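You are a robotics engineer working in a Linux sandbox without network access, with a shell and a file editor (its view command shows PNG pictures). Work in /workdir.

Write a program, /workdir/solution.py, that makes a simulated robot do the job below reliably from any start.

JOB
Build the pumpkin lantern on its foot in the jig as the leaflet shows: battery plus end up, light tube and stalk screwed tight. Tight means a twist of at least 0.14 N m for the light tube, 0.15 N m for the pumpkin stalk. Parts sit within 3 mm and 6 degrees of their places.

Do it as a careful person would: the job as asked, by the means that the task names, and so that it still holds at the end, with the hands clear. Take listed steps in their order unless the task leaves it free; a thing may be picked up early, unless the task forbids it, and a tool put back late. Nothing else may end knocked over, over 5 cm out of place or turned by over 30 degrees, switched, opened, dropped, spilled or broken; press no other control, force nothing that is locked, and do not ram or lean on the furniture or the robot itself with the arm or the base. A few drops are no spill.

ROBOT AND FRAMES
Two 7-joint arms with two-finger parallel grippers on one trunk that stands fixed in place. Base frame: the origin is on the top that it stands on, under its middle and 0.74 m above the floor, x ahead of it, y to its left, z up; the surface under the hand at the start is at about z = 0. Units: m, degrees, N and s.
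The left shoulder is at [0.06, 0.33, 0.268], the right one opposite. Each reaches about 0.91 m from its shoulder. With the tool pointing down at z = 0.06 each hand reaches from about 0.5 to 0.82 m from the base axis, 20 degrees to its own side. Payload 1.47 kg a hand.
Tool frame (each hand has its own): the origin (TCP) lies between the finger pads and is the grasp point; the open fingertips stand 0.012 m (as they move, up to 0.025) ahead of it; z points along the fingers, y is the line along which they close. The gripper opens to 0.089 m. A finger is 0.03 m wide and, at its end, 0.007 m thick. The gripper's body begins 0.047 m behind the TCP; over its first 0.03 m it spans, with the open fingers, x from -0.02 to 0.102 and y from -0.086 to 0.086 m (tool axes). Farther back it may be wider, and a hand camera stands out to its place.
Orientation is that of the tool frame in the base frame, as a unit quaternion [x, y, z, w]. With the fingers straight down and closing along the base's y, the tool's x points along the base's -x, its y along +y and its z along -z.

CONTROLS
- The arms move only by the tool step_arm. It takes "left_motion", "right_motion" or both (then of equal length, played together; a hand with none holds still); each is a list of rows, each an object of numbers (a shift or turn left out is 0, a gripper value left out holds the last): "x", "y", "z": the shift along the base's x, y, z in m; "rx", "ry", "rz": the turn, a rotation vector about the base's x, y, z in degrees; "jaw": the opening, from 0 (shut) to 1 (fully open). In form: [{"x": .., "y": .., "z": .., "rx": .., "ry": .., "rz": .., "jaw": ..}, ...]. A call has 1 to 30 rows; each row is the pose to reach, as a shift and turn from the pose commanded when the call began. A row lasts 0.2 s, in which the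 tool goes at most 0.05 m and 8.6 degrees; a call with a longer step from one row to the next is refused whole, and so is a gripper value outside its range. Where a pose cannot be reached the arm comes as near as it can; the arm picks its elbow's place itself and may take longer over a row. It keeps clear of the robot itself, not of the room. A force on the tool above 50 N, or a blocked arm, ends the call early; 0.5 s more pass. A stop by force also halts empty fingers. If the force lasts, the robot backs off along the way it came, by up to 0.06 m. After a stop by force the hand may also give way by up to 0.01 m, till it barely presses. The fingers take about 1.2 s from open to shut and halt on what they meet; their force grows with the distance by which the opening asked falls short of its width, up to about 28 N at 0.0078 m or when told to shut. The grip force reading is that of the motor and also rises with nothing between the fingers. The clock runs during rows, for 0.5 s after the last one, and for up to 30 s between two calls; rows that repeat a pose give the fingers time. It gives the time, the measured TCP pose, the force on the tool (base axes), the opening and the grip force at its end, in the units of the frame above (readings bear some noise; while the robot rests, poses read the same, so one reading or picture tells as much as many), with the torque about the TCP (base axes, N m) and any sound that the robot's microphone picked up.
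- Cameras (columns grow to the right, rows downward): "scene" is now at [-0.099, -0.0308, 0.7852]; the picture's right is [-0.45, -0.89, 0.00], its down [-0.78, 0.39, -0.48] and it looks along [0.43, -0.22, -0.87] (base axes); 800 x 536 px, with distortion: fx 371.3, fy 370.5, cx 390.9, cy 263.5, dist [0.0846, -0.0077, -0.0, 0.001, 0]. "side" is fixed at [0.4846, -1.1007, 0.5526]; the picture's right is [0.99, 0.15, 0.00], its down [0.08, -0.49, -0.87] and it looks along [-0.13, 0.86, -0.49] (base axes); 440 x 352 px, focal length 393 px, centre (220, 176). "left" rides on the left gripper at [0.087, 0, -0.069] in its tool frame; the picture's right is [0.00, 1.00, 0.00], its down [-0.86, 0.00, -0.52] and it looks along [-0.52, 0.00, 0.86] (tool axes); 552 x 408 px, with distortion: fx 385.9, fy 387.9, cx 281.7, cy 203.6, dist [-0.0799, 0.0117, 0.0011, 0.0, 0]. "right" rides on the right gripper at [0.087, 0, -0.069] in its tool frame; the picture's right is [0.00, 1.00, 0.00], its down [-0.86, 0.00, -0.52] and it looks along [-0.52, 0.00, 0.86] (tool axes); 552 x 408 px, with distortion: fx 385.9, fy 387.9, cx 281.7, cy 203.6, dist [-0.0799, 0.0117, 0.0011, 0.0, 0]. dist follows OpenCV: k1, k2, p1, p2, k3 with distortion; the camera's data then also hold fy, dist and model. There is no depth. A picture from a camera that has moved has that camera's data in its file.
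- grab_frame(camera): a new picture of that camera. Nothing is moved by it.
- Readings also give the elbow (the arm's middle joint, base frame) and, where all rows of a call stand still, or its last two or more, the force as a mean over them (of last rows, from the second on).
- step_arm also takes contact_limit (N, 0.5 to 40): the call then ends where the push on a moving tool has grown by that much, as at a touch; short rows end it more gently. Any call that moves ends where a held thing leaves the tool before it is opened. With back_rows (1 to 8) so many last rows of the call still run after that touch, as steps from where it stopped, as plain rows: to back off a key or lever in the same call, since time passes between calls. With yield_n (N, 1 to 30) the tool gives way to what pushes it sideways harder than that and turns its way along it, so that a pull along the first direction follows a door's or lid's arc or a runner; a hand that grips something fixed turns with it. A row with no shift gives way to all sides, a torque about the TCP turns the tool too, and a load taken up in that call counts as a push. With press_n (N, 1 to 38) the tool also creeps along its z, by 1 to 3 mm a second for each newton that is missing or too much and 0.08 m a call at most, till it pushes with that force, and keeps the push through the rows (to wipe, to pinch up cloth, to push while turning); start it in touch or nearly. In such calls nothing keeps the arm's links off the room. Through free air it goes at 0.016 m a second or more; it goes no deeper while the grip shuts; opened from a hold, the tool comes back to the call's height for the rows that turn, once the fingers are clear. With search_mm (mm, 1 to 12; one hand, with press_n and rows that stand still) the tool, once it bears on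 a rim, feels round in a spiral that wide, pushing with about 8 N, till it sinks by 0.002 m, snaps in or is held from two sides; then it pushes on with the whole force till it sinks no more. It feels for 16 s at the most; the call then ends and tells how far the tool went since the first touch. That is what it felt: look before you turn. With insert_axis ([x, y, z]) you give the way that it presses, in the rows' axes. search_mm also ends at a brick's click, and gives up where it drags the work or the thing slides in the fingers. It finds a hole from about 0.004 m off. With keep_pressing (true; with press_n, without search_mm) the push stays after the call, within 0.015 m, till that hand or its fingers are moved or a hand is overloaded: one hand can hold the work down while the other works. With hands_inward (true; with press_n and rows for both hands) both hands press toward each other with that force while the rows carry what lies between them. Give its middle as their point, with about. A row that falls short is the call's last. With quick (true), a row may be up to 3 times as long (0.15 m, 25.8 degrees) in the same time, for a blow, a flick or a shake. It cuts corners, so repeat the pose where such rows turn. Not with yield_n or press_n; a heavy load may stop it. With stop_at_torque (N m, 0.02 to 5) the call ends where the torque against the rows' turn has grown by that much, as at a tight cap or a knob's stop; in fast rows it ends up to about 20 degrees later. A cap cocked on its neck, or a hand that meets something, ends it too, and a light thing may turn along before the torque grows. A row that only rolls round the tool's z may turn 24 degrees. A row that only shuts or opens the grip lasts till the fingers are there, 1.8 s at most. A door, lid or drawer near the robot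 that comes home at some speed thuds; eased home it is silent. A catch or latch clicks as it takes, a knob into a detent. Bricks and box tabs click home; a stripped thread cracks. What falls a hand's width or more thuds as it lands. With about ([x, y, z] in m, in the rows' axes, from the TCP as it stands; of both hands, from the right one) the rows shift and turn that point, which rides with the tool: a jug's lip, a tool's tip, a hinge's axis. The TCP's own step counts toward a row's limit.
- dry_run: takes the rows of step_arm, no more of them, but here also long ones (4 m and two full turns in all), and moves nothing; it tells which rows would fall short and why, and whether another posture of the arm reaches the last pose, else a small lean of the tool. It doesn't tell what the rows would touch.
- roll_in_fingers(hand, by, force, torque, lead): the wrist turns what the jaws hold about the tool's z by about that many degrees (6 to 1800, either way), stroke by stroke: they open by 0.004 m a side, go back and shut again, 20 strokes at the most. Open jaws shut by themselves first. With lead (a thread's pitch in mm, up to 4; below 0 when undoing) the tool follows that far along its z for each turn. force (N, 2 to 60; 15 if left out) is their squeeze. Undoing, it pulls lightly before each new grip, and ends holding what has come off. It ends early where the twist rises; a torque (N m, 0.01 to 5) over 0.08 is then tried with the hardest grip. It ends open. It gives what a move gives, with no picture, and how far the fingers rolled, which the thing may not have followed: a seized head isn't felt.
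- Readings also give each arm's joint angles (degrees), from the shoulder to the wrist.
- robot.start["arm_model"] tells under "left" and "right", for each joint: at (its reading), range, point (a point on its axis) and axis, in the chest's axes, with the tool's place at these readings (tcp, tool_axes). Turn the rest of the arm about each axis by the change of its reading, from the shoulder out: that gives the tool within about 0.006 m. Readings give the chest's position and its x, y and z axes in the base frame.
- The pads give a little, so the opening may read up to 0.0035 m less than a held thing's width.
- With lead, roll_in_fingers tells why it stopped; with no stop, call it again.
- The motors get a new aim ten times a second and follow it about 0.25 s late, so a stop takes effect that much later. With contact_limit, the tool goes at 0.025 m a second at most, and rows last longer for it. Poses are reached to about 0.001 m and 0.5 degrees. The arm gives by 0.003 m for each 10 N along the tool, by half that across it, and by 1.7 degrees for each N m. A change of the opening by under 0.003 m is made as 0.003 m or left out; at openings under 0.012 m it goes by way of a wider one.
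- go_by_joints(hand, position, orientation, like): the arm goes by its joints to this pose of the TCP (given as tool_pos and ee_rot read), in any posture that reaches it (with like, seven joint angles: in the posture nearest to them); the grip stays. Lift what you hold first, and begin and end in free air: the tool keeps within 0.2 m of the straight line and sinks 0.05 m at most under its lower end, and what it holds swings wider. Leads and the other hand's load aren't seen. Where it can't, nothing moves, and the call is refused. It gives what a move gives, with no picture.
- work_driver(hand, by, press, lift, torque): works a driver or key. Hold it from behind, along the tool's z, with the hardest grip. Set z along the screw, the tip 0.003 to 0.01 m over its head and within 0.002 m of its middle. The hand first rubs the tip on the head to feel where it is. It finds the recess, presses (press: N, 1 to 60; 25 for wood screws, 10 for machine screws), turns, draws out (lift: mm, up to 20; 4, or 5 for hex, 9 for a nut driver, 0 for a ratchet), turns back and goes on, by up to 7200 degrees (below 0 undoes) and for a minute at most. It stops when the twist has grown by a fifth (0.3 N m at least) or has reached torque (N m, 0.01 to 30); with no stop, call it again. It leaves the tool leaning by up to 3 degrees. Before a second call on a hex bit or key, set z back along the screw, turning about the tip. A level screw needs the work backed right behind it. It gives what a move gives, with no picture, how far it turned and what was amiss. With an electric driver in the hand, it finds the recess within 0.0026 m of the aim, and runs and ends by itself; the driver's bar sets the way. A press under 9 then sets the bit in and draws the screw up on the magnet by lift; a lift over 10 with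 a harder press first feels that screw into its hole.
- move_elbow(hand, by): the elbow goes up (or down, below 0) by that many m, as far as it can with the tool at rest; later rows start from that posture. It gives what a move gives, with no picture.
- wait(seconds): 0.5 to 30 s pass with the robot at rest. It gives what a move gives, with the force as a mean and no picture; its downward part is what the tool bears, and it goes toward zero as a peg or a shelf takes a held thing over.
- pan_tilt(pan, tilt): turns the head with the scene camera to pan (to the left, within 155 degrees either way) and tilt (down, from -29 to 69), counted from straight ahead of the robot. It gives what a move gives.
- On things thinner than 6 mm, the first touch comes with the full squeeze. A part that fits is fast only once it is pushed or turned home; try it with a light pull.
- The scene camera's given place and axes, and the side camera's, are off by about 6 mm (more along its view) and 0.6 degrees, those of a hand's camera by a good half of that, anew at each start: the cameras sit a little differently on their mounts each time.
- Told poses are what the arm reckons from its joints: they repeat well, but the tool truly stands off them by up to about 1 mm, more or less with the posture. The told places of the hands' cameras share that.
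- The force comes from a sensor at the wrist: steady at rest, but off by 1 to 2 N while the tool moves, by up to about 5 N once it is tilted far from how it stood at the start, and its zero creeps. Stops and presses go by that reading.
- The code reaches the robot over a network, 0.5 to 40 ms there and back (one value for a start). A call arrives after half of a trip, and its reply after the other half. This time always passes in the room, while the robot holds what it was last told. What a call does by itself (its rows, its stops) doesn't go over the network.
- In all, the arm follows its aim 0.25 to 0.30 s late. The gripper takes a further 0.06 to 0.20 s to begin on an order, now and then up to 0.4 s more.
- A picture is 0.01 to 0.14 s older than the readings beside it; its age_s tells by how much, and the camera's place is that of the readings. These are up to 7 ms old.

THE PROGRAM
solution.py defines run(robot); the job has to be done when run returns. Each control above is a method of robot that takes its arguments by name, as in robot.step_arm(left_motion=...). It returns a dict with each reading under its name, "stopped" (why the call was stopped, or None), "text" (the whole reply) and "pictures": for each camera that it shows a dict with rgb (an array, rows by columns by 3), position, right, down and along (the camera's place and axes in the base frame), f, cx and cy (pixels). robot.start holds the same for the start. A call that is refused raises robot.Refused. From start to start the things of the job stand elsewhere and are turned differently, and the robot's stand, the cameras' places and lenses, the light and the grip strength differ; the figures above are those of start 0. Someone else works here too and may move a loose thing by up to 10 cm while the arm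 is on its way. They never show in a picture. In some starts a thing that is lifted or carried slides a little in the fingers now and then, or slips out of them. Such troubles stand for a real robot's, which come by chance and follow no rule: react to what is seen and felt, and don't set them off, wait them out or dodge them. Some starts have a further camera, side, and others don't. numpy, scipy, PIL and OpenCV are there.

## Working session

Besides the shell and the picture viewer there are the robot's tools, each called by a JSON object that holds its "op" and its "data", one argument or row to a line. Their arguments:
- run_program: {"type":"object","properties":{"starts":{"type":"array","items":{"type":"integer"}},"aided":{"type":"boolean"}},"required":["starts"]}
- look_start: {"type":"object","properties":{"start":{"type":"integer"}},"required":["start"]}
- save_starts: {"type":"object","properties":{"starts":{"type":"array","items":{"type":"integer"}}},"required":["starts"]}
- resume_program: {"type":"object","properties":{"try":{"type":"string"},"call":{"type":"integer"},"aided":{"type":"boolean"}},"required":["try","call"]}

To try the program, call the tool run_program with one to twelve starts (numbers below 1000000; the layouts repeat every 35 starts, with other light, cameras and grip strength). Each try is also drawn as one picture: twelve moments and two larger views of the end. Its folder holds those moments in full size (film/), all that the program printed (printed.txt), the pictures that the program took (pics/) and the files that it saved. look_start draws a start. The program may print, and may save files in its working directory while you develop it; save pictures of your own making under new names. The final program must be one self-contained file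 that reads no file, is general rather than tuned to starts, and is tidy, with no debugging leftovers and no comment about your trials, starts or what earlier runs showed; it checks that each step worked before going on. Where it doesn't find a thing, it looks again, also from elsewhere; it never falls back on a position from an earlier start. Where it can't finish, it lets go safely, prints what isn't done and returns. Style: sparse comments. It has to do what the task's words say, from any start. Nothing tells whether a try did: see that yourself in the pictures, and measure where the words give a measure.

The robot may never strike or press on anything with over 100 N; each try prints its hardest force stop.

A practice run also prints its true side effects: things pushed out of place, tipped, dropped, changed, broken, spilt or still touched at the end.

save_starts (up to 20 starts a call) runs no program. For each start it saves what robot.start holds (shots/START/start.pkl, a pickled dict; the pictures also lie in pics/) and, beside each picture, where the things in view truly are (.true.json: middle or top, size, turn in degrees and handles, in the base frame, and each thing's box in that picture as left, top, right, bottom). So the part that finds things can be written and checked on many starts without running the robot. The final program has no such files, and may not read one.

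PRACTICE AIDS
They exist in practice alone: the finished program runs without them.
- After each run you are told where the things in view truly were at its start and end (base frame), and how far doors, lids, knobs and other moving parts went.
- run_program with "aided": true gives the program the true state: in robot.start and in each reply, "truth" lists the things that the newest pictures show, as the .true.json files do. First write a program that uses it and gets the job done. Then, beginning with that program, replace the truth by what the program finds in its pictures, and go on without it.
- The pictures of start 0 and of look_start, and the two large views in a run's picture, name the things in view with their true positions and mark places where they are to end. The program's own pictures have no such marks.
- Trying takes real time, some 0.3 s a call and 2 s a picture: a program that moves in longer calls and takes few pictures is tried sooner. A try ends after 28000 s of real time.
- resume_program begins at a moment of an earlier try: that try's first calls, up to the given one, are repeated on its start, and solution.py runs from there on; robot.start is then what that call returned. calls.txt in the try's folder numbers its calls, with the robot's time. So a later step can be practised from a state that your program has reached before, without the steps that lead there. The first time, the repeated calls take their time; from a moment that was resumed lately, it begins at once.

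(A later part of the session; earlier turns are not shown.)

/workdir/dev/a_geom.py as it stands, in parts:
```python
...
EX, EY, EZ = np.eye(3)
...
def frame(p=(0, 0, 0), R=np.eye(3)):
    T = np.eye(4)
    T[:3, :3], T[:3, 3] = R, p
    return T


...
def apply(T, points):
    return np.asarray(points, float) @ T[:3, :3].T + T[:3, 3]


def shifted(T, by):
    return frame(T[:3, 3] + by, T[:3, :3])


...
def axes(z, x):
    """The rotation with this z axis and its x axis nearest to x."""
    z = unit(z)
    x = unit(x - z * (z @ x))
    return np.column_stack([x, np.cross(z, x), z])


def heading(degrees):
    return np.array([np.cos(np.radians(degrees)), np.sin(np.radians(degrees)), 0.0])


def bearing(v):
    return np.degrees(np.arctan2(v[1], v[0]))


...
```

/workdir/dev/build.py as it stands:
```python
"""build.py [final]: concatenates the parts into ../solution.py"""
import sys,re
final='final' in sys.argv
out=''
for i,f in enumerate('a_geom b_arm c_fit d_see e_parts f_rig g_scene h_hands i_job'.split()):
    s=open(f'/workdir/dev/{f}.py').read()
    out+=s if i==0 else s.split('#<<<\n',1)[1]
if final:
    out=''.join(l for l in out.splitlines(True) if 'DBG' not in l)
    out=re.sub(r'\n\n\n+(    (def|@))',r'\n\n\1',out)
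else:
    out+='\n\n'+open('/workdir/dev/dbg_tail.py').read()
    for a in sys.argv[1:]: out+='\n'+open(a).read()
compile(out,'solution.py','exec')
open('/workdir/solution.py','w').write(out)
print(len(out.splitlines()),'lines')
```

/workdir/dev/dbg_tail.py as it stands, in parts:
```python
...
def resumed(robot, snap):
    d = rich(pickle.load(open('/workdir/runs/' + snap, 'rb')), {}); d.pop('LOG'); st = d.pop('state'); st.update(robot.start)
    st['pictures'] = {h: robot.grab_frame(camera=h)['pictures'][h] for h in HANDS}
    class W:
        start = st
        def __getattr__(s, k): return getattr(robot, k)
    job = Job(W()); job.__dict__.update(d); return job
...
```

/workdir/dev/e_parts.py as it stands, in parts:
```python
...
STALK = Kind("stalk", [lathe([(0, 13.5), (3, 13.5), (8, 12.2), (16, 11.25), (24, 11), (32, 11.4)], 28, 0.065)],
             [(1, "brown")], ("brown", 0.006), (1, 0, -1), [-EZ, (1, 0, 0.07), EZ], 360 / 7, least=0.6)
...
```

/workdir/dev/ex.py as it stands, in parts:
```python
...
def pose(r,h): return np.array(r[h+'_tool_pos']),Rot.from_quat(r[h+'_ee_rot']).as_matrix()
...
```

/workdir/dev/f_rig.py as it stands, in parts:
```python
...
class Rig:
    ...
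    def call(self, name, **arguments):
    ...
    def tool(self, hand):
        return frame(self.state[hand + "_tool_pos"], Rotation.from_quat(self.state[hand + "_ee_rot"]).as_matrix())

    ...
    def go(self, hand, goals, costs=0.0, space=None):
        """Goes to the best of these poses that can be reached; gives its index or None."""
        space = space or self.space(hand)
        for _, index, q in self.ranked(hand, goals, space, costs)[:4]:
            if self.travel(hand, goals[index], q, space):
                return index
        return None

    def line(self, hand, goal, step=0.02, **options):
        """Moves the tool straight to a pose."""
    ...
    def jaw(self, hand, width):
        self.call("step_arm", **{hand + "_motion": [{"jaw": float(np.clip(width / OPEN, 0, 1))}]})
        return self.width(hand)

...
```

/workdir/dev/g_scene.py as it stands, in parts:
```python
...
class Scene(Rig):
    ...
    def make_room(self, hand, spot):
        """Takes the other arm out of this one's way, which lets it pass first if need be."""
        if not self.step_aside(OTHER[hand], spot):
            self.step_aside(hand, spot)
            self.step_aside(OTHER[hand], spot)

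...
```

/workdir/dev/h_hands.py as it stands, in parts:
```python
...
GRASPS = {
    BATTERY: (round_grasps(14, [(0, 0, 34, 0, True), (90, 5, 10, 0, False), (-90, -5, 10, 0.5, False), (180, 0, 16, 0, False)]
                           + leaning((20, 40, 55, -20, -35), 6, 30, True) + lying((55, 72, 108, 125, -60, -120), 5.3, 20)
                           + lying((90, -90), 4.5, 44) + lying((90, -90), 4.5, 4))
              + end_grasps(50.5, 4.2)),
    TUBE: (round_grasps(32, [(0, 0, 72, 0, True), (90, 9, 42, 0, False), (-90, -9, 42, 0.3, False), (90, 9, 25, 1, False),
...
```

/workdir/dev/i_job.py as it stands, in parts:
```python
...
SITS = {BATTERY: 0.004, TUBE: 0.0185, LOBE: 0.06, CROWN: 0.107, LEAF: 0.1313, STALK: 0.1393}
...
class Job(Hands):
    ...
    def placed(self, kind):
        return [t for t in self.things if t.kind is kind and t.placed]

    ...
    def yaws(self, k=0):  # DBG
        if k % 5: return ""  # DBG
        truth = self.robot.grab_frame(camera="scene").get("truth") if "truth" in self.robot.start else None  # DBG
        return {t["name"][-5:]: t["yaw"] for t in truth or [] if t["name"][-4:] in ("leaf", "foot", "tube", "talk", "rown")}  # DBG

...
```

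```bash
cd /workdir/dev; for d in ../runs/050_start* ../runs/049_start*; do echo -n "$d: "; awk '/tighten/{ if ($3>m) m=$3; n++} /proud/{printf "twist %.3f (%d steps) proud %s %s | ", m, n, $3, $4; m=0; n=0} END{print ""}' $d/log.txt; done; cut -c1-200 ../runs/050_start62/log.txt | grep -v "forces\|tighten" | grep -B14 -A8 "TROUBLE add" | head -60
```

```text
../runs/050_start50: twist 0.280 (12 steps) proud -0.36768108035387104 True | twist 0.260 (7 steps) proud -0.7258079294888697 True | 
../runs/050_start53: twist 0.440 (11 steps) proud 0.2331537544695561 True | twist 0.250 (33 steps) proud -0.4590043204192873 True | 
../runs/050_start54: twist 0.360 (8 steps) proud -0.13745346089905075 True | twist 0.240 (22 steps) proud -0.8401323916879533 True | 
../runs/050_start56: twist 0.290 (13 steps) proud -0.052767844482604076 True | twist 0.290 (26 steps) proud -0.03961228260118688 True | 
../runs/050_start57: twist 0.540 (6 steps) proud 0.21510067065033667 True | twist 0.330 (7 steps) proud -0.6679689752188411 True | 
../runs/050_start58: twist 0.400 (9 steps) proud -0.09134175376498965 True | twist 0.330 (4 steps) proud -0.16041137725630872 True | 
../runs/050_start62: twist 0.390 (11 steps) proud 0.0872145457011253 True | twist 0.300 (9 steps) proud -0.11544482433842318 True | 
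../runs/050_start63: twist 0.380 (8 steps) proud 0.08668945775819337 True | twist 0.290 (18 steps) proud -0.46325359629514895 True | 
../runs/049_start38: twist 0.470 (10 steps) proud -0.381958427872503 True | twist 0.300 (12 steps) proud -0.7923054843597677 True | 
../runs/049_start39: twist 0.370 (7 steps) proud 0.06572291889300752 True | twist 0.310 (7 steps) proud -0.3557993502388279 True | 
../runs/049_start44: twist 0.510 (8 steps) proud -0.08919426231210337 True | twist 0.270 (8 steps) proud -0.39537101351636017 True | 
../runs/049_start48: twist 0.360 (10 steps) proud -0.08129183277905128 True | twist 0.290 (7 steps) proud -0.4134983807087822 True | 
../runs/049_start52: twist 0.440 (13 steps) proud 0.017521015969329534 True | twist 0.270 (17 steps) proud -0.28228755306750064 True | 
../runs/049_start60: twist 0.370 (8 steps) proud -0.15207844173698026 True | twist 0.250 (22 steps) proud -0.6866442236374004 True | 
../runs/049_start61: twist 0.340 (8 steps) proud -0.309047759968345 True | twist 0.320 (14 steps) proud -0.1692196555781733 True | 
../runs/049_start86: twist 0.500 (5 steps) proud -0.11448638174751946 True | twist 0.350 (9 steps) proud 0.07595563666201732 True | 
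[487] pick lobe right q0.83 d0.8 a0.5 tilt0 w0.012 False [0.07 0.14 0.02] [13.94 14.02] | err [-1.05  0.93  1.4 ] tilt 102/79
[491] grip right 0.0121 27.7
[506] held lobe right ['l', 'r'] q0.96 s0.92 [-0.94  0.67  1.52] [ 0.17 -0.97 -0.04] | err [ 0.69  0.91 -1.53] tilt 140/40
[511] grip left 0.0121 27.6
[521] held lobe left ['l'] q0.88 s0.81 [ 0.86 -0.89  0.52] [-0.07  0.08  0.03] | err [ 0.21  1.5  -1.82] tilt 180/0
[528] down left [ -0.76   0.24 -12.84] F [-0.4 -0.4  0.9] M [ 0.02 -0.1   0.  ] 0.0121 True []
[530] down left [ -0.85   0.22 -12.47] F [-0.9 -0.3 -0.1] M [ 0.05 -0.13  0.  ] 0.0121 True []
[532] down left [  0.93  -0.48 -12.59] F [-0.7 -0.5  1. ] M [ 0.09 -0.04 -0.01] 0.0121 True []
[534] down left [ -1.66   1.16 -12.36] F [-0.6  0.   0.5] M [ 0.05 -0.14 -0.01] 0.0121 True []
[536] down left [  2.41  -0.84 -12.18] F [-0.4 -0.1  0.9] M [ 0.11 -0.08  0.  ] 0.0121 True []
[539] down left [ -2.83  -0.76 -11.67] F [-0.3 -0.4  0.8] M [ 0.07 -0.11  0.  ] 0.0121 True []
[541] down left [  1.47   1.92 -10.76] F [-0.4 -0.5  0.1] M [ 0.08 -0.07  0.  ] 0.0121 True []
[544] down left [ 0.57 -1.47 -4.24] F [-0.7  0.1  0.1] M [ 0.  -0.1  0. ] 0.0121 True []
[545] down left [ 0.16 -1.45 -3.84] F [-0.6 -0.4  0.2] M [ 0.09 -0.12  0.  ] 0.0121 True []
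[545] TROUBLE add the lobe does not go into its place | insert:2212 < add:2426
[548] === add ['lobe'] 5
[550] held lobe left ['l'] q0.75 s0.67 [ 1.12 -0.38  0.47] [  0.26 -14.25   0.07] | err [-0.94  1.18 -4.1 ] tilt 166/14
[556] held lobe left ['l', 'r'] q0.74 s0.73 [ 2.08 -0.05 -2.65] [  0.33 -13.86   0.39] | err [ 0.24  0.5  -1.11] tilt 166/14
[556] TROUBLE add the lobe has slid in the left hand | bring:2179 < add:2425
[556] === add ['lobe'] 5
[575] held lobe left ['r', 'l'] q0.79 s0.82 [-0.07  0.94 -0.88] [-0.27 -0.07 -0.31] | err [-0.19 -0.14 -0.54] tilt 96/84
[579] grip right 0.0121 27.6
[592] held lobe right ['r'] q0.88 s0.71 [-0.73 -1.24  0.85] [-0.22 -3.7  -0.36] | err [-0.84  1.72 -1.11] tilt 4/176
[601] down right [-0.51 -0.52 -0.31] F [-0.7  1.2  1.1] M [ 0.06 -0.06  0.03] 0.0121 True []
[604] === add ['lobe'] 5
[618] pick lobe left q0.62 d0.1 a0.1 tilt10 w0.012 False [0.7  0.4  0.02] [ 8.84 15.  ] | err [0.18 0.4  1.18] tilt 100/79
[626] grip left 0.0121 27.6
```

```bash
cd /workdir/runs; grep -h "sound" */log.txt | sed 's/^\[[0-9]*\] //' | cut -c1-120 | sort | uniq -c | sort -rn | head; for d in 0[345]*_start*; do awk '/\] tighten/{ if ($3>m) m=$3} /proud/{if (m>0) printf "%.2f\n", m; m=0}' $d/log.txt; done | sort -rn | head -12 | tr '\n' ' '; grep "tighten\|roll\|proud" 050_start57/log.txt | cut -c1-330; grep "tighten\|roll\|proud" 050_start54/log.txt | cut -c1-330
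```

```text
0.57 0.55 0.54 0.54 0.53 0.51 0.51 0.51 0.50 0.50 0.50 0.50 [242] roll left [ -1.35  -1.05 117.37] F [-0.4  0.4  0. ] M [-0.05 -0.05  0.  ] 0.0475 False ['fingers rolled: 900.0', 'strokes: 6']
[268] stopped roll_in_fingers the twist at the wrist rose to the torque asked for
[268] roll left [ -0.75  -0.35 116.37] F [-0.5  0.3  0.3] M [-0.03 -0.1  -0.01] 0.0471 True ['fingers rolled: 132.0', 'strokes: 3']
[276] tighten 0.02 0 {'crown': -28.0, ' leaf': -176.0, ' tube': 60.0, 'stalk': -163.0, ' foot': -90.0}
[277] tighten 0.03 0 
[278] tighten 0.04 0 
[279] tighten 0.04 0 
[280] tighten 0.25 0 
[282] tighten 0.54 0 {'crown': -28.0, ' leaf': -176.0, ' tube': 58.0, 'stalk': -163.0, ' foot': -92.0}
[288] proud 0.21510067065033667 True
[848] roll right [ -1.9   -0.27 182.59] F [-0.4  0.4 -0.6] M [-0.06 -0.06 -0.03] 0.0357 False ['fingers rolled: 950.0', 'strokes: 6']
[910] roll right [ -0.1   -0.2  180.79] F [-0.4  0.6 -0.3] M [-0.09 -0.07 -0.03] 0.0346 False ['fingers rolled: 940.0', 'strokes: 6']
[944] stopped roll_in_fingers the twist at the wrist rose to the torque asked for
[944] roll right [ -0.09  -0.4  179.99] F [-0.4  0.6 -0.5] M [-0.09 -0.08 -0.03] 0.0346 True ['fingers rolled: 289.0', 'strokes: 4']
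[952] tighten 0.04 0 {'crown': -55.0, ' leaf': -69.0, ' tube': 63.0, 'stalk': 171.0, ' foot': -91.0}
[953] tighten 0.23 0 
[954] tighten 0.19 0 
[955] tighten 0.21 0 
[957] tighten 0.25 0 
[958] tighten 0.30000000000000004 0 {'crown': -60.0, ' leaf': -74.0, ' tube': 58.0, 'stalk': 165.0, ' foot': -92.0}
[959] tighten 0.32999999999999996 0 
[965] proud -0.6679689752188411 True
[250] stopped roll_in_fingers the twist at the wrist rose to the torque asked for
[250] roll left [ -0.7    0.13 116.92] F [-0.3 -0.2  0.3] M [ 0.04 -0.04  0.  ] 0.0473 True ['fingers rolled: 1039.0', 'strokes: 8']
[257] tighten 0.03 0 {'crown': 138.0, ' leaf': 169.0, ' tube': 45.0, 'stalk': 178.0, ' foot': -44.0}
[258] tighten 0.03 0 
[259] tighten 0.01 0 
[260] tighten 0.02 0 
[262] tighten 0.03 0 
[263] tighten 0.03 0 {'crown': 138.0, ' leaf': 169.0, ' tube': 42.0, 'stalk': 178.0, ' foot': -47.0}
[264] tighten 0.22 0 
[265] tighten 0.36 0 
[271] proud -0.13745346089905075 True
[783] roll right [ -1.18   1.5  184.42] F [-0.1  0.5  0.4] M [-0.08 -0.01  0.01] 0.0343 False ['fingers rolled: 920.0', 'strokes: 6']
[844] roll right [ -0.47   1.39 184.22] F [-0.2  0.6 -0.1] M [-0.11 -0.01  0.01] 0.0343 False ['fingers rolled: 930.0', 'strokes: 6']
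[880] stopped roll_in_fingers the twist at the wrist rose to the torque asked for
[880] roll right [ -0.49   1.95 184.02] F [-0.1  0.8 -0.1] M [-0.12  0.    0.01] 0.0343 True ['fingers rolled: 316.0', 'strokes: 4']
[887] tighten 0.06 0 {'crown': 122.0, ' leaf': -25.0, ' tube': 42.0, 'stalk': 107.0, ' foot': -47.0}
[888] tighten 0.16 0 
[889] tighten 0.16 0 
[890] tighten 0.14 0 
[892] tighten 0.11 0 
[893] tighten 0.14 0 {'crown': 122.0, ' leaf': -26.0, ' tube': 42.0, 'stalk': 106.0, ' foot': -47.0}
[894] tighten 0.19 0 
[895] tighten 0.2 0 
[896] tighten 0.24000000000000002 0 
[898] tighten 0.21000000000000002 0 
[899] tighten 0.22 0 {'crown': 122.0, ' leaf': -27.0, ' tube': 42.0, 'stalk': 105.0, ' foot': -47.0}
[900] tighten 0.18000000000000002 0 
[901] tighten 0.02 0 
[902] tighten 0.17 0 
[904] tighten 0.15000000000000002 0 
[905] tighten 0.12000000000000001 0 {'crown': 121.0, ' leaf': -27.0, ' tube': 42.0, 'stalk': 104.0, ' foot': -47.0}
[906] tighten 0.12000000000000001 0 
[907] tighten 0.18000000000000002 0 
[908] tighten 0.22 0 
[910] tighten 0.23 0 
[911] tighten 0.24000000000000002 0 {'crown': 121.0, ' leaf': -28.0, ' tube': 42.0, 'stalk': 103.0, ' foot': -47.0}
[912] tighten 0.24000000000000002 0 
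[918] proud -0.8401323916879533 True
```

```bash
cd /workdir/runs; ls /tmp/*.py | head -80 | tr '\n' ' '; ls | tr '\n' ' '; grep -il "undo\|break" */log.txt */printed.txt 2>/dev/null | head
```

```text
/tmp/e.py /tmp/e_doubled.py /tmp/g_doubled.py /tmp/r.py /tmp/t.py /tmp/t1.py /tmp/t2.py /tmp/t3.py /tmp/t4.py /tmp/t5.py /tmp/t6.py /tmp/t7.py /tmp/v.py 002_start1 004_start2 005_start2 006_start13 007_start13 009_start13 010_start1 010_start10 011_start12 011_start14 011_start2 011_start20 011_start25 011_start8 012_start8 013_start13 014_start13 015_start13 016_start13 017_start13 018_start0 018_start3 018_start4 019_start4 020_start0 020_start1 020_start10 020_start2 020_start5 020_start6 021_start0 021_start1 021_start10 021_start2 021_start24 021_start5 021_start6 021_start7 022_start0 023_start0 024_start0 025_start0 026_start0 027_start0 028_start0 029_start0 030_start6 031_start6 032_start11 032_start12 032_start16 032_start20 032_start3 032_start4 032_start7 032_start8 033_start12 033_start13 033_start14 033_start26 033_start33 033_start34 033_start7 033_start9 034_start13 035_start13 036_start34 037_start15 037_start17 037_start18 037_start19 037_start21 037_start22 037_start23 037_start33 038_start15 038_start17 038_start18 038_start19 038_start21 038_start22 038_start23 038_start33 039_start17 039_start25 039_start27 039_start28 039_start29 039_start30 039_start31 039_start32 040_start29 041_start29 042_start29 043_start29 044_start13 044_start15 044_start18 044_start19 044_start21 044_start22 044_start23 044_start33 045_start29 046_start35 046_start36 046_start37 046_start40 046_start41 046_start42 046_start43 046_start45 047_start45 048_start46 048_start47 048_start49 048_start51 048_start55 048_start59 048_start69 048_start80 049_start38 049_start39 049_start44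 049_start48 049_start52 049_start60 049_start61 049_start86 050_start50 050_start53 050_start54 050_start56 050_start57 050_start58 050_start62 050_start63 
```

```bash
cd /workdir/runs; for r in 015_start13 016_start13 017_start13 025_start0 027_start0 028_start0 029_start0; do echo "== $r"; tail -25 $r/solution.py | grep -A25 "^def run" | tail -22 | cut -c1-200; done 2>/dev/null | head -120; tail -12 050_start54/calls.txt | cut -c1-150
```

```text
== 015_start13
def run(robot): drive(robot,['lobe']*3,'014_start13/tube2')
== 016_start13
def run(robot): drive(robot,['refoot']+['lobe']*6,'014_start13/tube2')
== 017_start13
def run(robot): drive(robot,['crown','leaf','stalk'],'016_start13/lobe6')
== 025_start0
def run(robot):
    print([l for l in robot.start['text'].split('\n') if 'press' in l or 'joint angles' in l or 'tool_pos' in l])
== 027_start0
def run(robot):
    print([l for l in robot.start['text'].split('\n') if 'press' in l or 'joint angles' in l or 'tool_pos' in l])
== 028_start0
def run(robot):
    print([l for l in robot.start['text'].split('\n') if 'press' in l or 'joint angles' in l or 'tool_pos' in l])
== 029_start0
def run(robot):
    print([l for l in robot.start['text'].split('\n') if 'press' in l or 'joint angles' in l or 'tool_pos' in l])
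486 930.0 s step_arm
487 932.4 s step_arm
488 933.6 s step_arm
489 935.0 s step_arm
490 936.7 s go_by_joints
491 937.8 s wait
492 937.8 s grab_frame
493 937.9 s grab_frame
494 940.1 s go_by_joints
495 941.1 s wait
496 941.2 s grab_frame
497 943.7 s go_by_joints
```

```bash
cd /workdir/dev; cat > /tmp/r.py <<'EOF'
def run(robot):
    job = resumed(robot, '050_start54/end.pkl'); hand = 'right'
    th, = job.placed(STALK); foot = job.foot[hand]
    job.make_room(hand, foot[:3, 3]); job.jaw(hand, 0.04)
    tools = [frame(apply(foot, (0, 0, SITS[STALK] + GRASPS[STALK][0].pose[2, 3])), axes(-EZ, heading(a))) for a in range(0, 360, 30)]
    i = job.go(hand, [shifted(T, 0.07 * EZ) for T in tools]); job.line(hand, tools[i], 0.005, contact_limit=6)
    def spin(d):
        job.call("step_arm", **{hand + "_motion": [{"rz": d}] * 3}); return job.state[hand + "_moment"][2]
    zero = spin(0); job.jaw(hand, 0)
    for k in range(30):
        print(k, round(spin(0.7 if k else 0) - zero, 2), round(bearing(job.tool(hand)[:3, 0]), 1), job.yaws(k * 5 if k % 2 == 0 else 1))
EOF
python3 build.py /tmp/r.py
```

```text
2544 lines
```

{"op": "resume_program", "data": {
  "try": "050_start54",
  "call": 497,
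  "aided": true
}}

```text
start 54: the program ran to its end; ended at 989 s after 52 calls; force stops 0; side effects: pk stalk is still touched; picture: runs/051_start54/film.png
truly, at the start (base frame, m): battery middle [0.099, 0.128, 0.025], turned 164.0 degrees; pumpkin lobe middle [0.185, -0.031, 0.019], turned 6.0 degrees; pumpkin lobe middle [0.252, -0.297, 0.019], turned 67.0 degrees; pumpkin lobe middle [0.312, -0.089, 0.019], turned -64.0 degrees; pumpkin lobe middle [0.412, -0.511, 0.019], turned 26.0 degrees; pumpkin lobe middle [0.598, -0.354, 0.019], turned 28.0 degrees; pumpkin lobe middle [0.372, -0.058, 0.019], turned -144.0 degrees; pumpkin crown middle [0.175, 0.089, 0.012], turned 138.0 degrees; pumpkin leaf middle [0.506, -0.424, 0.004], turned 169.0 degrees; light tube middle [0.5, -0.213, 0.016], turned -53.0 degrees; pumpkin stalk middle [0.728, -0.367, 0.016], turned 178.0 degrees; lantern leaflet middle [0.558, 0.06, 0.133], turned -54.0 degrees; lantern foot middle [0.375, -0.191, 0.016], turned -45.0 degrees
truly, at the end (base frame, m): battery middle [0.375, -0.191, 0.03], turned 65.0 degrees; pumpkin lobe middle [0.331, -0.205, 0.061], turned -163.0 degrees; pumpkin lobe middle [0.365, -0.236, 0.06], turned -102.0 degrees; pumpkin lobe middle [0.419, -0.178, 0.061], turned 17.0 degrees; pumpkin lobe middle [0.341, -0.16, 0.061], turned 137.0 degrees; pumpkin lobe middle [0.385, -0.146, 0.061], turned 77.0 degrees; pumpkin lobe middle [0.409, -0.222, 0.06], turned -43.0 degrees; pumpkin crown middle [0.374, -0.191, 0.119], turned 134.0 degrees; pumpkin leaf middle [0.393, -0.201, 0.135], turned -29.0 degrees; light tube middle [0.375, -0.191, 0.085], turned 57.0 degrees; pumpkin stalk middle [0.375, -0.191, 0.155], turned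 104.0 degrees; lantern foot middle [0.375, -0.191, 0.016], turned -43.0 degrees; lantern leaflet middle [0.558, 0.06, 0.133], turned -54.0 degrees
0 0.02 -120.0 {'crown': 119.0, ' leaf': -46.0, ' tube': 42.0, 'stalk': 84.0, ' foot': -47.0}
1 -0.02 -119.6 
2 -0.03 -118.7 {'crown': 120.0, ' leaf': -45.0, ' tube': 44.0, 'stalk': 86.0, ' foot': -46.0}
3 -0.02 -118.2 
4 -0.1 -117.3 {'crown': 121.0, ' leaf': -44.0, ' tube': 45.0, 'stalk': 87.0, ' foot': -44.0}
5 -0.07 -116.8 
6 -0.09 -115.9 {'crown': 123.0, ' leaf': -42.0, ' tube': 46.0, 'stalk': 89.0, ' foot': -43.0}
7 -0.21 -115.6 
8 -0.17 -114.9 {'crown': 123.0, ' leaf': -41.0, ' tube': 47.0, 'stalk': 90.0, ' foot': -43.0}
9 -0.18 -114.2 
10 -0.18 -113.5 {'crown': 124.0, ' leaf': -40.0, ' tube': 48.0, 'stalk': 91.0, ' foot': -43.0}
11 -0.19 -112.7 
12 -0.19 -112.0 {'crown': 125.0, ' leaf': -39.0, ' tube': 49.0, 'stalk': 92.0, ' foot': -43.0}
13 -0.17 -111.3 
14 -0.19 -110.6 {'crown': 126.0, ' leaf': -38.0, ' tube': 50.0, 'stalk': 94.0, ' foot': -43.0}
15 -0.18 -109.8 
16 -0.18 -109.1 {'crown': 128.0, ' leaf': -37.0, ' tube': 51.0, 'stalk': 95.0, ' foot': -43.0}
17 -0.2 -108.4 
18 -0.18 -107.7 {'crown': 129.0, ' leaf': -36.0, ' tube': 52.0, 'stalk': 97.0, ' foot': -43.0}
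19 -0.18 -107.0 
20 -0.18 -106.3 {'crown': 130.0, ' leaf': -34.0, ' tube': 53.0, 'stalk': 98.0, ' foot': -43.0}
21 -0.17 -105.5 
22 -0.19 -104.8 {'crown': 131.0, ' leaf': -33.0, ' tube': 54.0, 'stalk': 100.0, ' foot': -43.0}
23 -0.21 -104.5 
24 -0.21 -103.6 {'crown': 132.0, ' leaf': -32.0, ' tube': 54.0, 'stalk': 101.0, ' foot': -43.0}
25 -0.18 -102.9 
26 -0.17 -102.1 {'crown': 133.0, ' leaf': -31.0, ' tube': 55.0, 'stalk': 102.0, ' foot': -43.0}
27 -0.17 -101.4 
28 -0.17 -100.6 {'crown': 134.0, ' leaf': -30.0, ' tube': 56.0, 'stalk': 104.0, ' foot': -43.0}
29 -0.16 -99.8
```

```bash
cd /workdir/dev; python3 build.py
```

```text
2532 lines
```

{"op": "run_program", "data": {
  "starts": [106,76,77,78,115,90,72,75],
  "aided": true
}}

```text
start 106: the program ran to its end; ended at 1014 s after 566 calls; force stops 1, the hardest at 66 N; side effects: none; picture: runs/052_start106/film.png
truly, at the start (base frame, m): battery middle [0.41, 0.295, 0.025], turned 83.0 degrees; pumpkin lobe middle [0.22, 0.332, 0.019], turned 64.0 degrees; pumpkin lobe middle [0.508, 0.486, 0.019], turned 125.0 degrees; pumpkin lobe middle [0.767, 0.247, 0.019], turned -150.0 degrees; pumpkin lobe middle [0.257, 0.223, 0.019], turned 59.0 degrees; pumpkin lobe middle [0.295, -0.004, 0.037], turned 22.0 degrees; pumpkin lobe middle [0.424, 0.078, 0.019], turned -101.0 degrees; pumpkin crown middle [0.619, 0.386, 0.012], turned -176.0 degrees; pumpkin leaf middle [0.264, 0.102, 0.004], turned 137.0 degrees; light tube middle [0.358, 0.029, 0.016], turned -142.0 degrees; pumpkin stalk middle [0.182, -0.15, 0.016], turned -5.0 degrees; lantern foot middle [0.375, 0.191, 0.016], turned -135.0 degrees; lantern leaflet middle [0.602, -0.052, 0.133], turned -134.0 degrees
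truly, at the end (base frame, m): battery middle [0.374, 0.191, 0.029], turned 68.0 degrees; pumpkin lobe middle [0.419, 0.177, 0.06], turned -17.0 degrees; pumpkin lobe middle [0.385, 0.146, 0.06], turned -77.0 degrees; pumpkin lobe middle [0.341, 0.159, 0.06], turned -137.0 degrees; pumpkin lobe middle [0.364, 0.236, 0.06], turned 104.0 degrees; pumpkin lobe middle [0.331, 0.204, 0.06], turned 163.0 degrees; pumpkin lobe middle [0.409, 0.223, 0.06], turned 44.0 degrees; pumpkin crown middle [0.375, 0.191, 0.119], turned 116.0 degrees; pumpkin leaf middle [0.36, 0.176, 0.135], turned -136.0 degrees; light tube middle [0.375, 0.191, 0.085], turned -132.0 degrees; pumpkin stalk middle [0.375, 0.191, 0.155], turned 7.0 degrees; lantern leaflet middle [0.602, -0.052, 0.133], turned -134.0 degrees
prepare: the right arm stopped on its way: stopped (right hand): the force on the tool passed its limit at 66 N (the readings are from after the stop); the commanded pose is now the measured one
add: the lobe slipped out of the right hand
add: the stalk is not where it was
The lantern is built.

start 76: the program ran to its end; ended at 934 s after 485 calls; force stops 0; side effects: none; picture: runs/052_start76/film.png
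truly, at the start (base frame, m): battery middle [0.349, -0.062, 0.025], turned -6.0 degrees; pumpkin lobe middle [0.075, -0.078, 0.019], turned 60.0 degrees; pumpkin lobe middle [0.16, -0.183, 0.019], turned 107.0 degrees; pumpkin lobe middle [0.316, 0.01, 0.037], turned 138.0 degrees; pumpkin lobe middle [0.233, -0.273, 0.019], turned -138.0 degrees; pumpkin lobe middle [0.559, -0.189, 0.019], turned -141.0 degrees; pumpkin lobe middle [0.599, -0.526, 0.019], turned -140.0 degrees; pumpkin crown middle [0.205, 0.165, 0.012], turned 137.0 degrees; pumpkin leaf middle [0.543, -0.424, 0.004], turned -20.0 degrees; light tube middle [0.397, -0.344, 0.016], turned -50.0 degrees; pumpkin stalk middle [0.707, -0.406, 0.016], turned -151.0 degrees; lantern leaflet middle [0.555, 0.095, 0.133], turned -49.0 degrees; lantern foot middle [0.375, -0.191, 0.016], turned -45.0 degrees
truly, at the end (base frame, m): battery middle [0.374, -0.191, 0.029], turned -31.0 degrees; pumpkin lobe middle [0.33, -0.201, 0.06], turned -167.0 degrees; pumpkin lobe middle [0.406, -0.224, 0.06], turned -47.0 degrees; pumpkin lobe middle [0.361, -0.235, 0.06], turned -107.0 degrees; pumpkin lobe middle [0.388, -0.147, 0.06], turned 73.0 degrees; pumpkin lobe middle [0.419, -0.18, 0.06], turned 13.0 degrees; pumpkin lobe middle [0.343, -0.157, 0.06], turned 133.0 degrees; pumpkin crown middle [0.374, -0.191, 0.119], turned 115.0 degrees; pumpkin leaf middle [0.39, -0.205, 0.135], turned -45.0 degrees; light tube middle [0.375, -0.191, 0.085], turned 103.0 degrees; pumpkin stalk middle [0.375, -0.191, 0.155], turned -107.0 degrees; lantern leaflet middle [0.555, 0.095, 0.133], turned -49.0 degrees
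The lantern is built.

start 77: the program ran to its end; ended at 1002 s after 545 calls; force stops 0; side effects: none; picture: runs/052_start77/film.png
truly, at the start (base frame, m): battery middle [0.437, 0.063, 0.025], turned -143.0 degrees; pumpkin lobe middle [0.168, 0.191, 0.019], turned -20.0 degrees; pumpkin lobe middle [0.229, 0.237, 0.019], turned 25.0 degrees; pumpkin lobe middle [0.509, 0.436, 0.019], turned -167.0 degrees; pumpkin lobe middle [0.044, 0.121, 0.019], turned -75.0 degrees; pumpkin lobe middle [0.326, -0.028, 0.019], turned -53.0 degrees; pumpkin lobe middle [0.367, 0.196, 0.019], turned 34.0 degrees; pumpkin crown middle [0.69, 0.325, 0.012], turned -64.0 degrees; pumpkin leaf middle [0.039, -0.147, 0.004], turned 68.0 degrees; light tube middle [0.261, 0.001, 0.016], turned -163.0 degrees; pumpkin stalk middle [0.103, -0.051, 0.016], turned 25.0 degrees; lantern leaflet middle [0.6, -0.043, 0.133], turned -132.0 degrees; lantern foot middle [0.304, 0.12, 0.016], turned -135.0 degrees
truly, at the end (base frame, m): battery middle [0.304, 0.121, 0.029], turned 177.0 degrees; pumpkin lobe middle [0.294, 0.165, 0.06], turned 103.0 degrees; pumpkin lobe middle [0.337, 0.152, 0.06], turned 43.0 degrees; pumpkin lobe middle [0.314, 0.075, 0.06], turned -77.0 degrees; pumpkin lobe middle [0.26, 0.134, 0.06], turned 163.0 degrees; pumpkin lobe middle [0.27, 0.089, 0.06], turned -137.0 degrees; pumpkin lobe middle [0.348, 0.107, 0.06], turned -17.0 degrees; pumpkin crown middle [0.304, 0.12, 0.119], turned -151.0 degrees; pumpkin leaf middle [0.29, 0.106, 0.135], turned -137.0 degrees; light tube middle [0.304, 0.12, 0.085], turned 64.0 degrees; pumpkin stalk middle [0.304, 0.12, 0.155], turned 58.0 degrees
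add: the crown is not where it was
The lantern is built.

start 78: the program ran to its end; ended at 953 s after 505 calls; force stops 0; side effects: none; picture: runs/052_start78/film.png
truly, at the start (base frame, m): battery middle [0.286, 0.245, 0.025], turned -129.0 degrees; pumpkin lobe middle [0.487, 0.132, 0.019], turned -127.0 degrees; pumpkin lobe middle [0.661, 0.306, 0.019], turned 63.0 degrees; pumpkin lobe middle [0.407, 0.461, 0.019], turned 78.0 degrees; pumpkin lobe middle [0.094, 0.118, 0.019], turned 20.0 degrees; pumpkin lobe middle [0.242, 0.074, 0.037], turned 23.0 degrees; pumpkin lobe middle [0.109, -0.136, 0.019], turned 45.0 degrees; pumpkin crown middle [0.737, 0.472, 0.012], turned 80.0 degrees; pumpkin leaf middle [0.31, -0.19, 0.004], turned 157.0 degrees; light tube middle [0.202, 0.256, 0.016], turned 52.0 degrees; pumpkin stalk middle [0.196, 0.171, 0.016], turned -69.0 degrees; lantern foot middle [0.375, 0.191, 0.016], turned -135.0 degrees; lantern leaflet middle [0.672, 0.033, 0.133], turned -133.0 degrees
truly, at the end (base frame, m): battery middle [0.375, 0.191, 0.029], turned -139.0 degrees; pumpkin lobe middle [0.419, 0.177, 0.06], turned -17.0 degrees; pumpkin lobe middle [0.409, 0.222, 0.06], turned 43.0 degrees; pumpkin lobe middle [0.341, 0.16, 0.06], turned -137.0 degrees; pumpkin lobe middle [0.364, 0.236, 0.06], turned 103.0 degrees; pumpkin lobe middle [0.385, 0.146, 0.06], turned -77.0 degrees; pumpkin lobe middle [0.331, 0.205, 0.06], turned 163.0 degrees; pumpkin crown middle [0.375, 0.191, 0.119], turned 130.0 degrees; pumpkin leaf middle [0.36, 0.177, 0.135], turned -136.0 degrees; light tube middle [0.375, 0.191, 0.085], turned 125.0 degrees; pumpkin stalk middle [0.375, 0.191, 0.155], turned -116.0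 degrees
The lantern is built.

start 115: the program ran to its end; ended at 973 s after 516 calls; force stops 0; side effects: none; picture: runs/052_start115/film.png
truly, at the start (base frame, m): battery middle [0.525, 0.162, 0.025], turned 149.0 degrees; pumpkin lobe middle [0.277, 0.412, 0.019], turned 8.0 degrees; pumpkin lobe middle [0.394, 0.288, 0.019], turned 91.0 degrees; pumpkin lobe middle [0.587, 0.181, 0.019], turned -19.0 degrees; pumpkin lobe middle [0.291, 0.096, 0.019], turned 179.0 degrees; pumpkin lobe middle [0.223, 0.274, 0.019], turned -76.0 degrees; pumpkin lobe middle [0.267, 0.13, 0.025], turned 104.0 degrees; pumpkin crown middle [0.715, 0.303, 0.012], turned -1.0 degrees; pumpkin leaf middle [0.125, -0.098, 0.004], turned 98.0 degrees; light tube middle [0.093, 0.07, 0.016], turned 54.0 degrees; pumpkin stalk middle [0.27, -0.07, 0.016], turned -129.0 degrees; lantern leaflet middle [0.571, -0.06, 0.133], turned -134.0 degrees; lantern foot middle [0.375, 0.191, 0.016], turned -135.0 degrees
truly, at the end (base frame, m): battery middle [0.375, 0.191, 0.029], turned 171.0 degrees; pumpkin lobe middle [0.33, 0.205, 0.06], turned 163.0 degrees; pumpkin lobe middle [0.408, 0.222, 0.06], turned 43.0 degrees; pumpkin lobe middle [0.385, 0.146, 0.06], turned -76.0 degrees; pumpkin lobe middle [0.418, 0.178, 0.06], turned -17.0 degrees; pumpkin lobe middle [0.364, 0.236, 0.06], turned 103.0 degrees; pumpkin lobe middle [0.341, 0.159, 0.06], turned -136.0 degrees; pumpkin crown middle [0.374, 0.191, 0.119], turned -79.0 degrees; pumpkin leaf middle [0.36, 0.176, 0.135], turned -136.0 degrees; light tube middle [0.375, 0.191, 0.085], turned 130.0 degrees; pumpkin stalk middle [0.375, 0.191, 0.155], turned 169.0 degrees; lantern leaflet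 middle [0.571, -0.06, 0.133], turned -134.0 degrees
The lantern is built.

start 90: the program ran to its end; ended at 1009 s after 560 calls; force stops 0; side effects: none; picture: runs/052_start90/film.png
truly, at the start (base frame, m): battery middle [0.422, 0.487, 0.025], turned -4.0 degrees; pumpkin lobe middle [0.32, 0.277, 0.019], turned 171.0 degrees; pumpkin lobe middle [0.41, 0.332, 0.018], turned 15.0 degrees; pumpkin lobe middle [0.552, 0.484, 0.019], turned -115.0 degrees; pumpkin lobe middle [0.085, -0.089, 0.019], turned -46.0 degrees; pumpkin lobe middle [0.194, 0.199, 0.019], turned -68.0 degrees; pumpkin lobe middle [0.206, -0.024, 0.019], turned -180.0 degrees; pumpkin crown middle [0.709, 0.401, 0.012], turned -123.0 degrees; pumpkin leaf middle [0.462, 0.105, 0.004], turned -78.0 degrees; light tube middle [0.134, 0.066, 0.016], turned -161.0 degrees; pumpkin stalk middle [0.306, -0.073, 0.016], turned 75.0 degrees; lantern leaflet middle [0.586, -0.06, 0.133], turned -139.0 degrees; lantern foot middle [0.375, 0.191, 0.016], turned -135.0 degrees
truly, at the end (base frame, m): battery middle [0.375, 0.191, 0.029], turned -11.0 degrees; pumpkin lobe middle [0.385, 0.146, 0.06], turned -77.0 degrees; pumpkin lobe middle [0.331, 0.204, 0.06], turned 163.0 degrees; pumpkin lobe middle [0.419, 0.177, 0.06], turned -17.0 degrees; pumpkin lobe middle [0.408, 0.222, 0.06], turned 43.0 degrees; pumpkin lobe middle [0.341, 0.159, 0.06], turned -137.0 degrees; pumpkin lobe middle [0.365, 0.236, 0.06], turned 103.0 degrees; pumpkin crown middle [0.375, 0.191, 0.119], turned 148.0 degrees; pumpkin leaf middle [0.36, 0.176, 0.135], turned -136.0 degrees; light tube middle [0.375, 0.191, 0.085], turned 103.0 degrees; pumpkin stalk middle [0.375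, 0.191, 0.155], turned 74.0 degrees; lantern leaflet middle [0.586, -0.06, 0.133], turned -139.0 degrees
add: the crown is not where it was
The lantern is built.

start 72: the program ran to its end; ended at 997 s after 510 calls; force stops 0; side effects: none; picture: runs/052_start72/film.png
truly, at the start (base frame, m): battery middle [0.083, -0.005, 0.025], turned -147.0 degrees; pumpkin lobe middle [0.189, 0.031, 0.019], turned 28.0 degrees; pumpkin lobe middle [0.404, 0.162, 0.019], turned 20.0 degrees; pumpkin lobe middle [0.173, -0.104, 0.019], turned 30.0 degrees; pumpkin lobe middle [0.285, -0.406, 0.019], turned -105.0 degrees; pumpkin lobe middle [0.327, -0.199, 0.019], turned -63.0 degrees; pumpkin lobe middle [0.24, -0.206, 0.019], turned -175.0 degrees; pumpkin crown middle [0.298, 0.274, 0.012], turned -93.0 degrees; pumpkin leaf middle [0.386, -0.368, 0.004], turned -136.0 degrees; light tube middle [0.178, -0.391, 0.016], turned 0.0 degrees; pumpkin stalk middle [0.416, -0.224, 0.016], turned 43.0 degrees; lantern leaflet middle [0.609, -0.138, 0.133], turned -92.0 degrees; lantern foot middle [0.33, -0.1, 0.016], turned -90.0 degrees
truly, at the end (base frame, m): battery middle [0.33, -0.1, 0.029], turned -150.0 degrees; pumpkin lobe middle [0.29, -0.122, 0.06], turned -151.0 degrees; pumpkin lobe middle [0.329, -0.146, 0.06], turned -92.0 degrees; pumpkin lobe middle [0.331, -0.054, 0.06], turned 88.0 degrees; pumpkin lobe middle [0.291, -0.076, 0.06], turned 148.0 degrees; pumpkin lobe middle [0.371, -0.078, 0.06], turned 28.0 degrees; pumpkin lobe middle [0.369, -0.124, 0.06], turned -32.0 degrees; pumpkin crown middle [0.33, -0.099, 0.119], turned -105.0 degrees; pumpkin leaf middle [0.33, -0.12, 0.135], turned -91.0 degrees; light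 tube middle [0.33, -0.1, 0.085], turned 30.0 degrees; pumpkin stalk middle [0.33, -0.1, 0.155], turned 37.0 degrees; lantern foot middle [0.33, -0.1, 0.016], turned -92.0 degrees; lantern leaflet middle [0.609, -0.138, 0.133], turned -92.0 degrees
The lantern is built.

start 75: the program ran to its end; ended at 955 s after 492 calls; force stops 0; side effects: none; picture: runs/052_start75/film.png
truly, at the start (base frame, m): battery middle [0.375, -0.058, 0.025], turned -169.0 degrees; pumpkin lobe middle [0.204, 0.12, 0.019], turned -123.0 degrees; pumpkin lobe middle [0.215, -0.213, 0.019], turned 136.0 degrees; pumpkin lobe middle [0.27, 0.059, 0.019], turned -35.0 degrees; pumpkin lobe middle [0.727, -0.429, 0.019], turned 40.0 degrees; pumpkin lobe middle [0.443, -0.288, 0.019], turned -91.0 degrees; pumpkin lobe middle [0.322, -0.409, 0.019], turned 135.0 degrees; pumpkin crown middle [0.055, -0.116, 0.012], turned -169.0 degrees; pumpkin leaf middle [0.559, -0.152, 0.004], turned -140.0 degrees; light tube middle [0.205, -0.303, 0.016], turned 68.0 degrees; pumpkin stalk middle [0.458, -0.074, 0.016], turned 86.0 degrees; lantern leaflet middle [0.634, 0.002, 0.133], turned -42.0 degrees; lantern foot middle [0.375, -0.191, 0.016], turned -45.0 degrees
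truly, at the end (base frame, m): battery middle [0.375, -0.191, 0.029], turned -172.0 degrees; pumpkin lobe middle [0.406, -0.224, 0.06], turned -47.0 degrees; pumpkin lobe middle [0.42, -0.18, 0.06], turned 13.0 degrees; pumpkin lobe middle [0.33, -0.201, 0.06], turned -167.0 degrees; pumpkin lobe middle [0.361, -0.235, 0.06], turned -107.0 degrees; pumpkin lobe middle [0.388, -0.146, 0.06], turned 73.0 degrees; pumpkin lobe middle [0.343, -0.157, 0.06], turned 133.0 degrees; pumpkin crown middle [0.375, -0.19, 0.119], turned -160.0 degrees; pumpkin leaf middle [0.389, -0.205, 0.135], turned -47.0 degrees; light tube middle [0.375, -0.191, 0.085], turned 65.0 degrees; pumpkin stalk middle [0.375, -0.191, 0.155], turned 8.0 degrees
The lantern is built.
```

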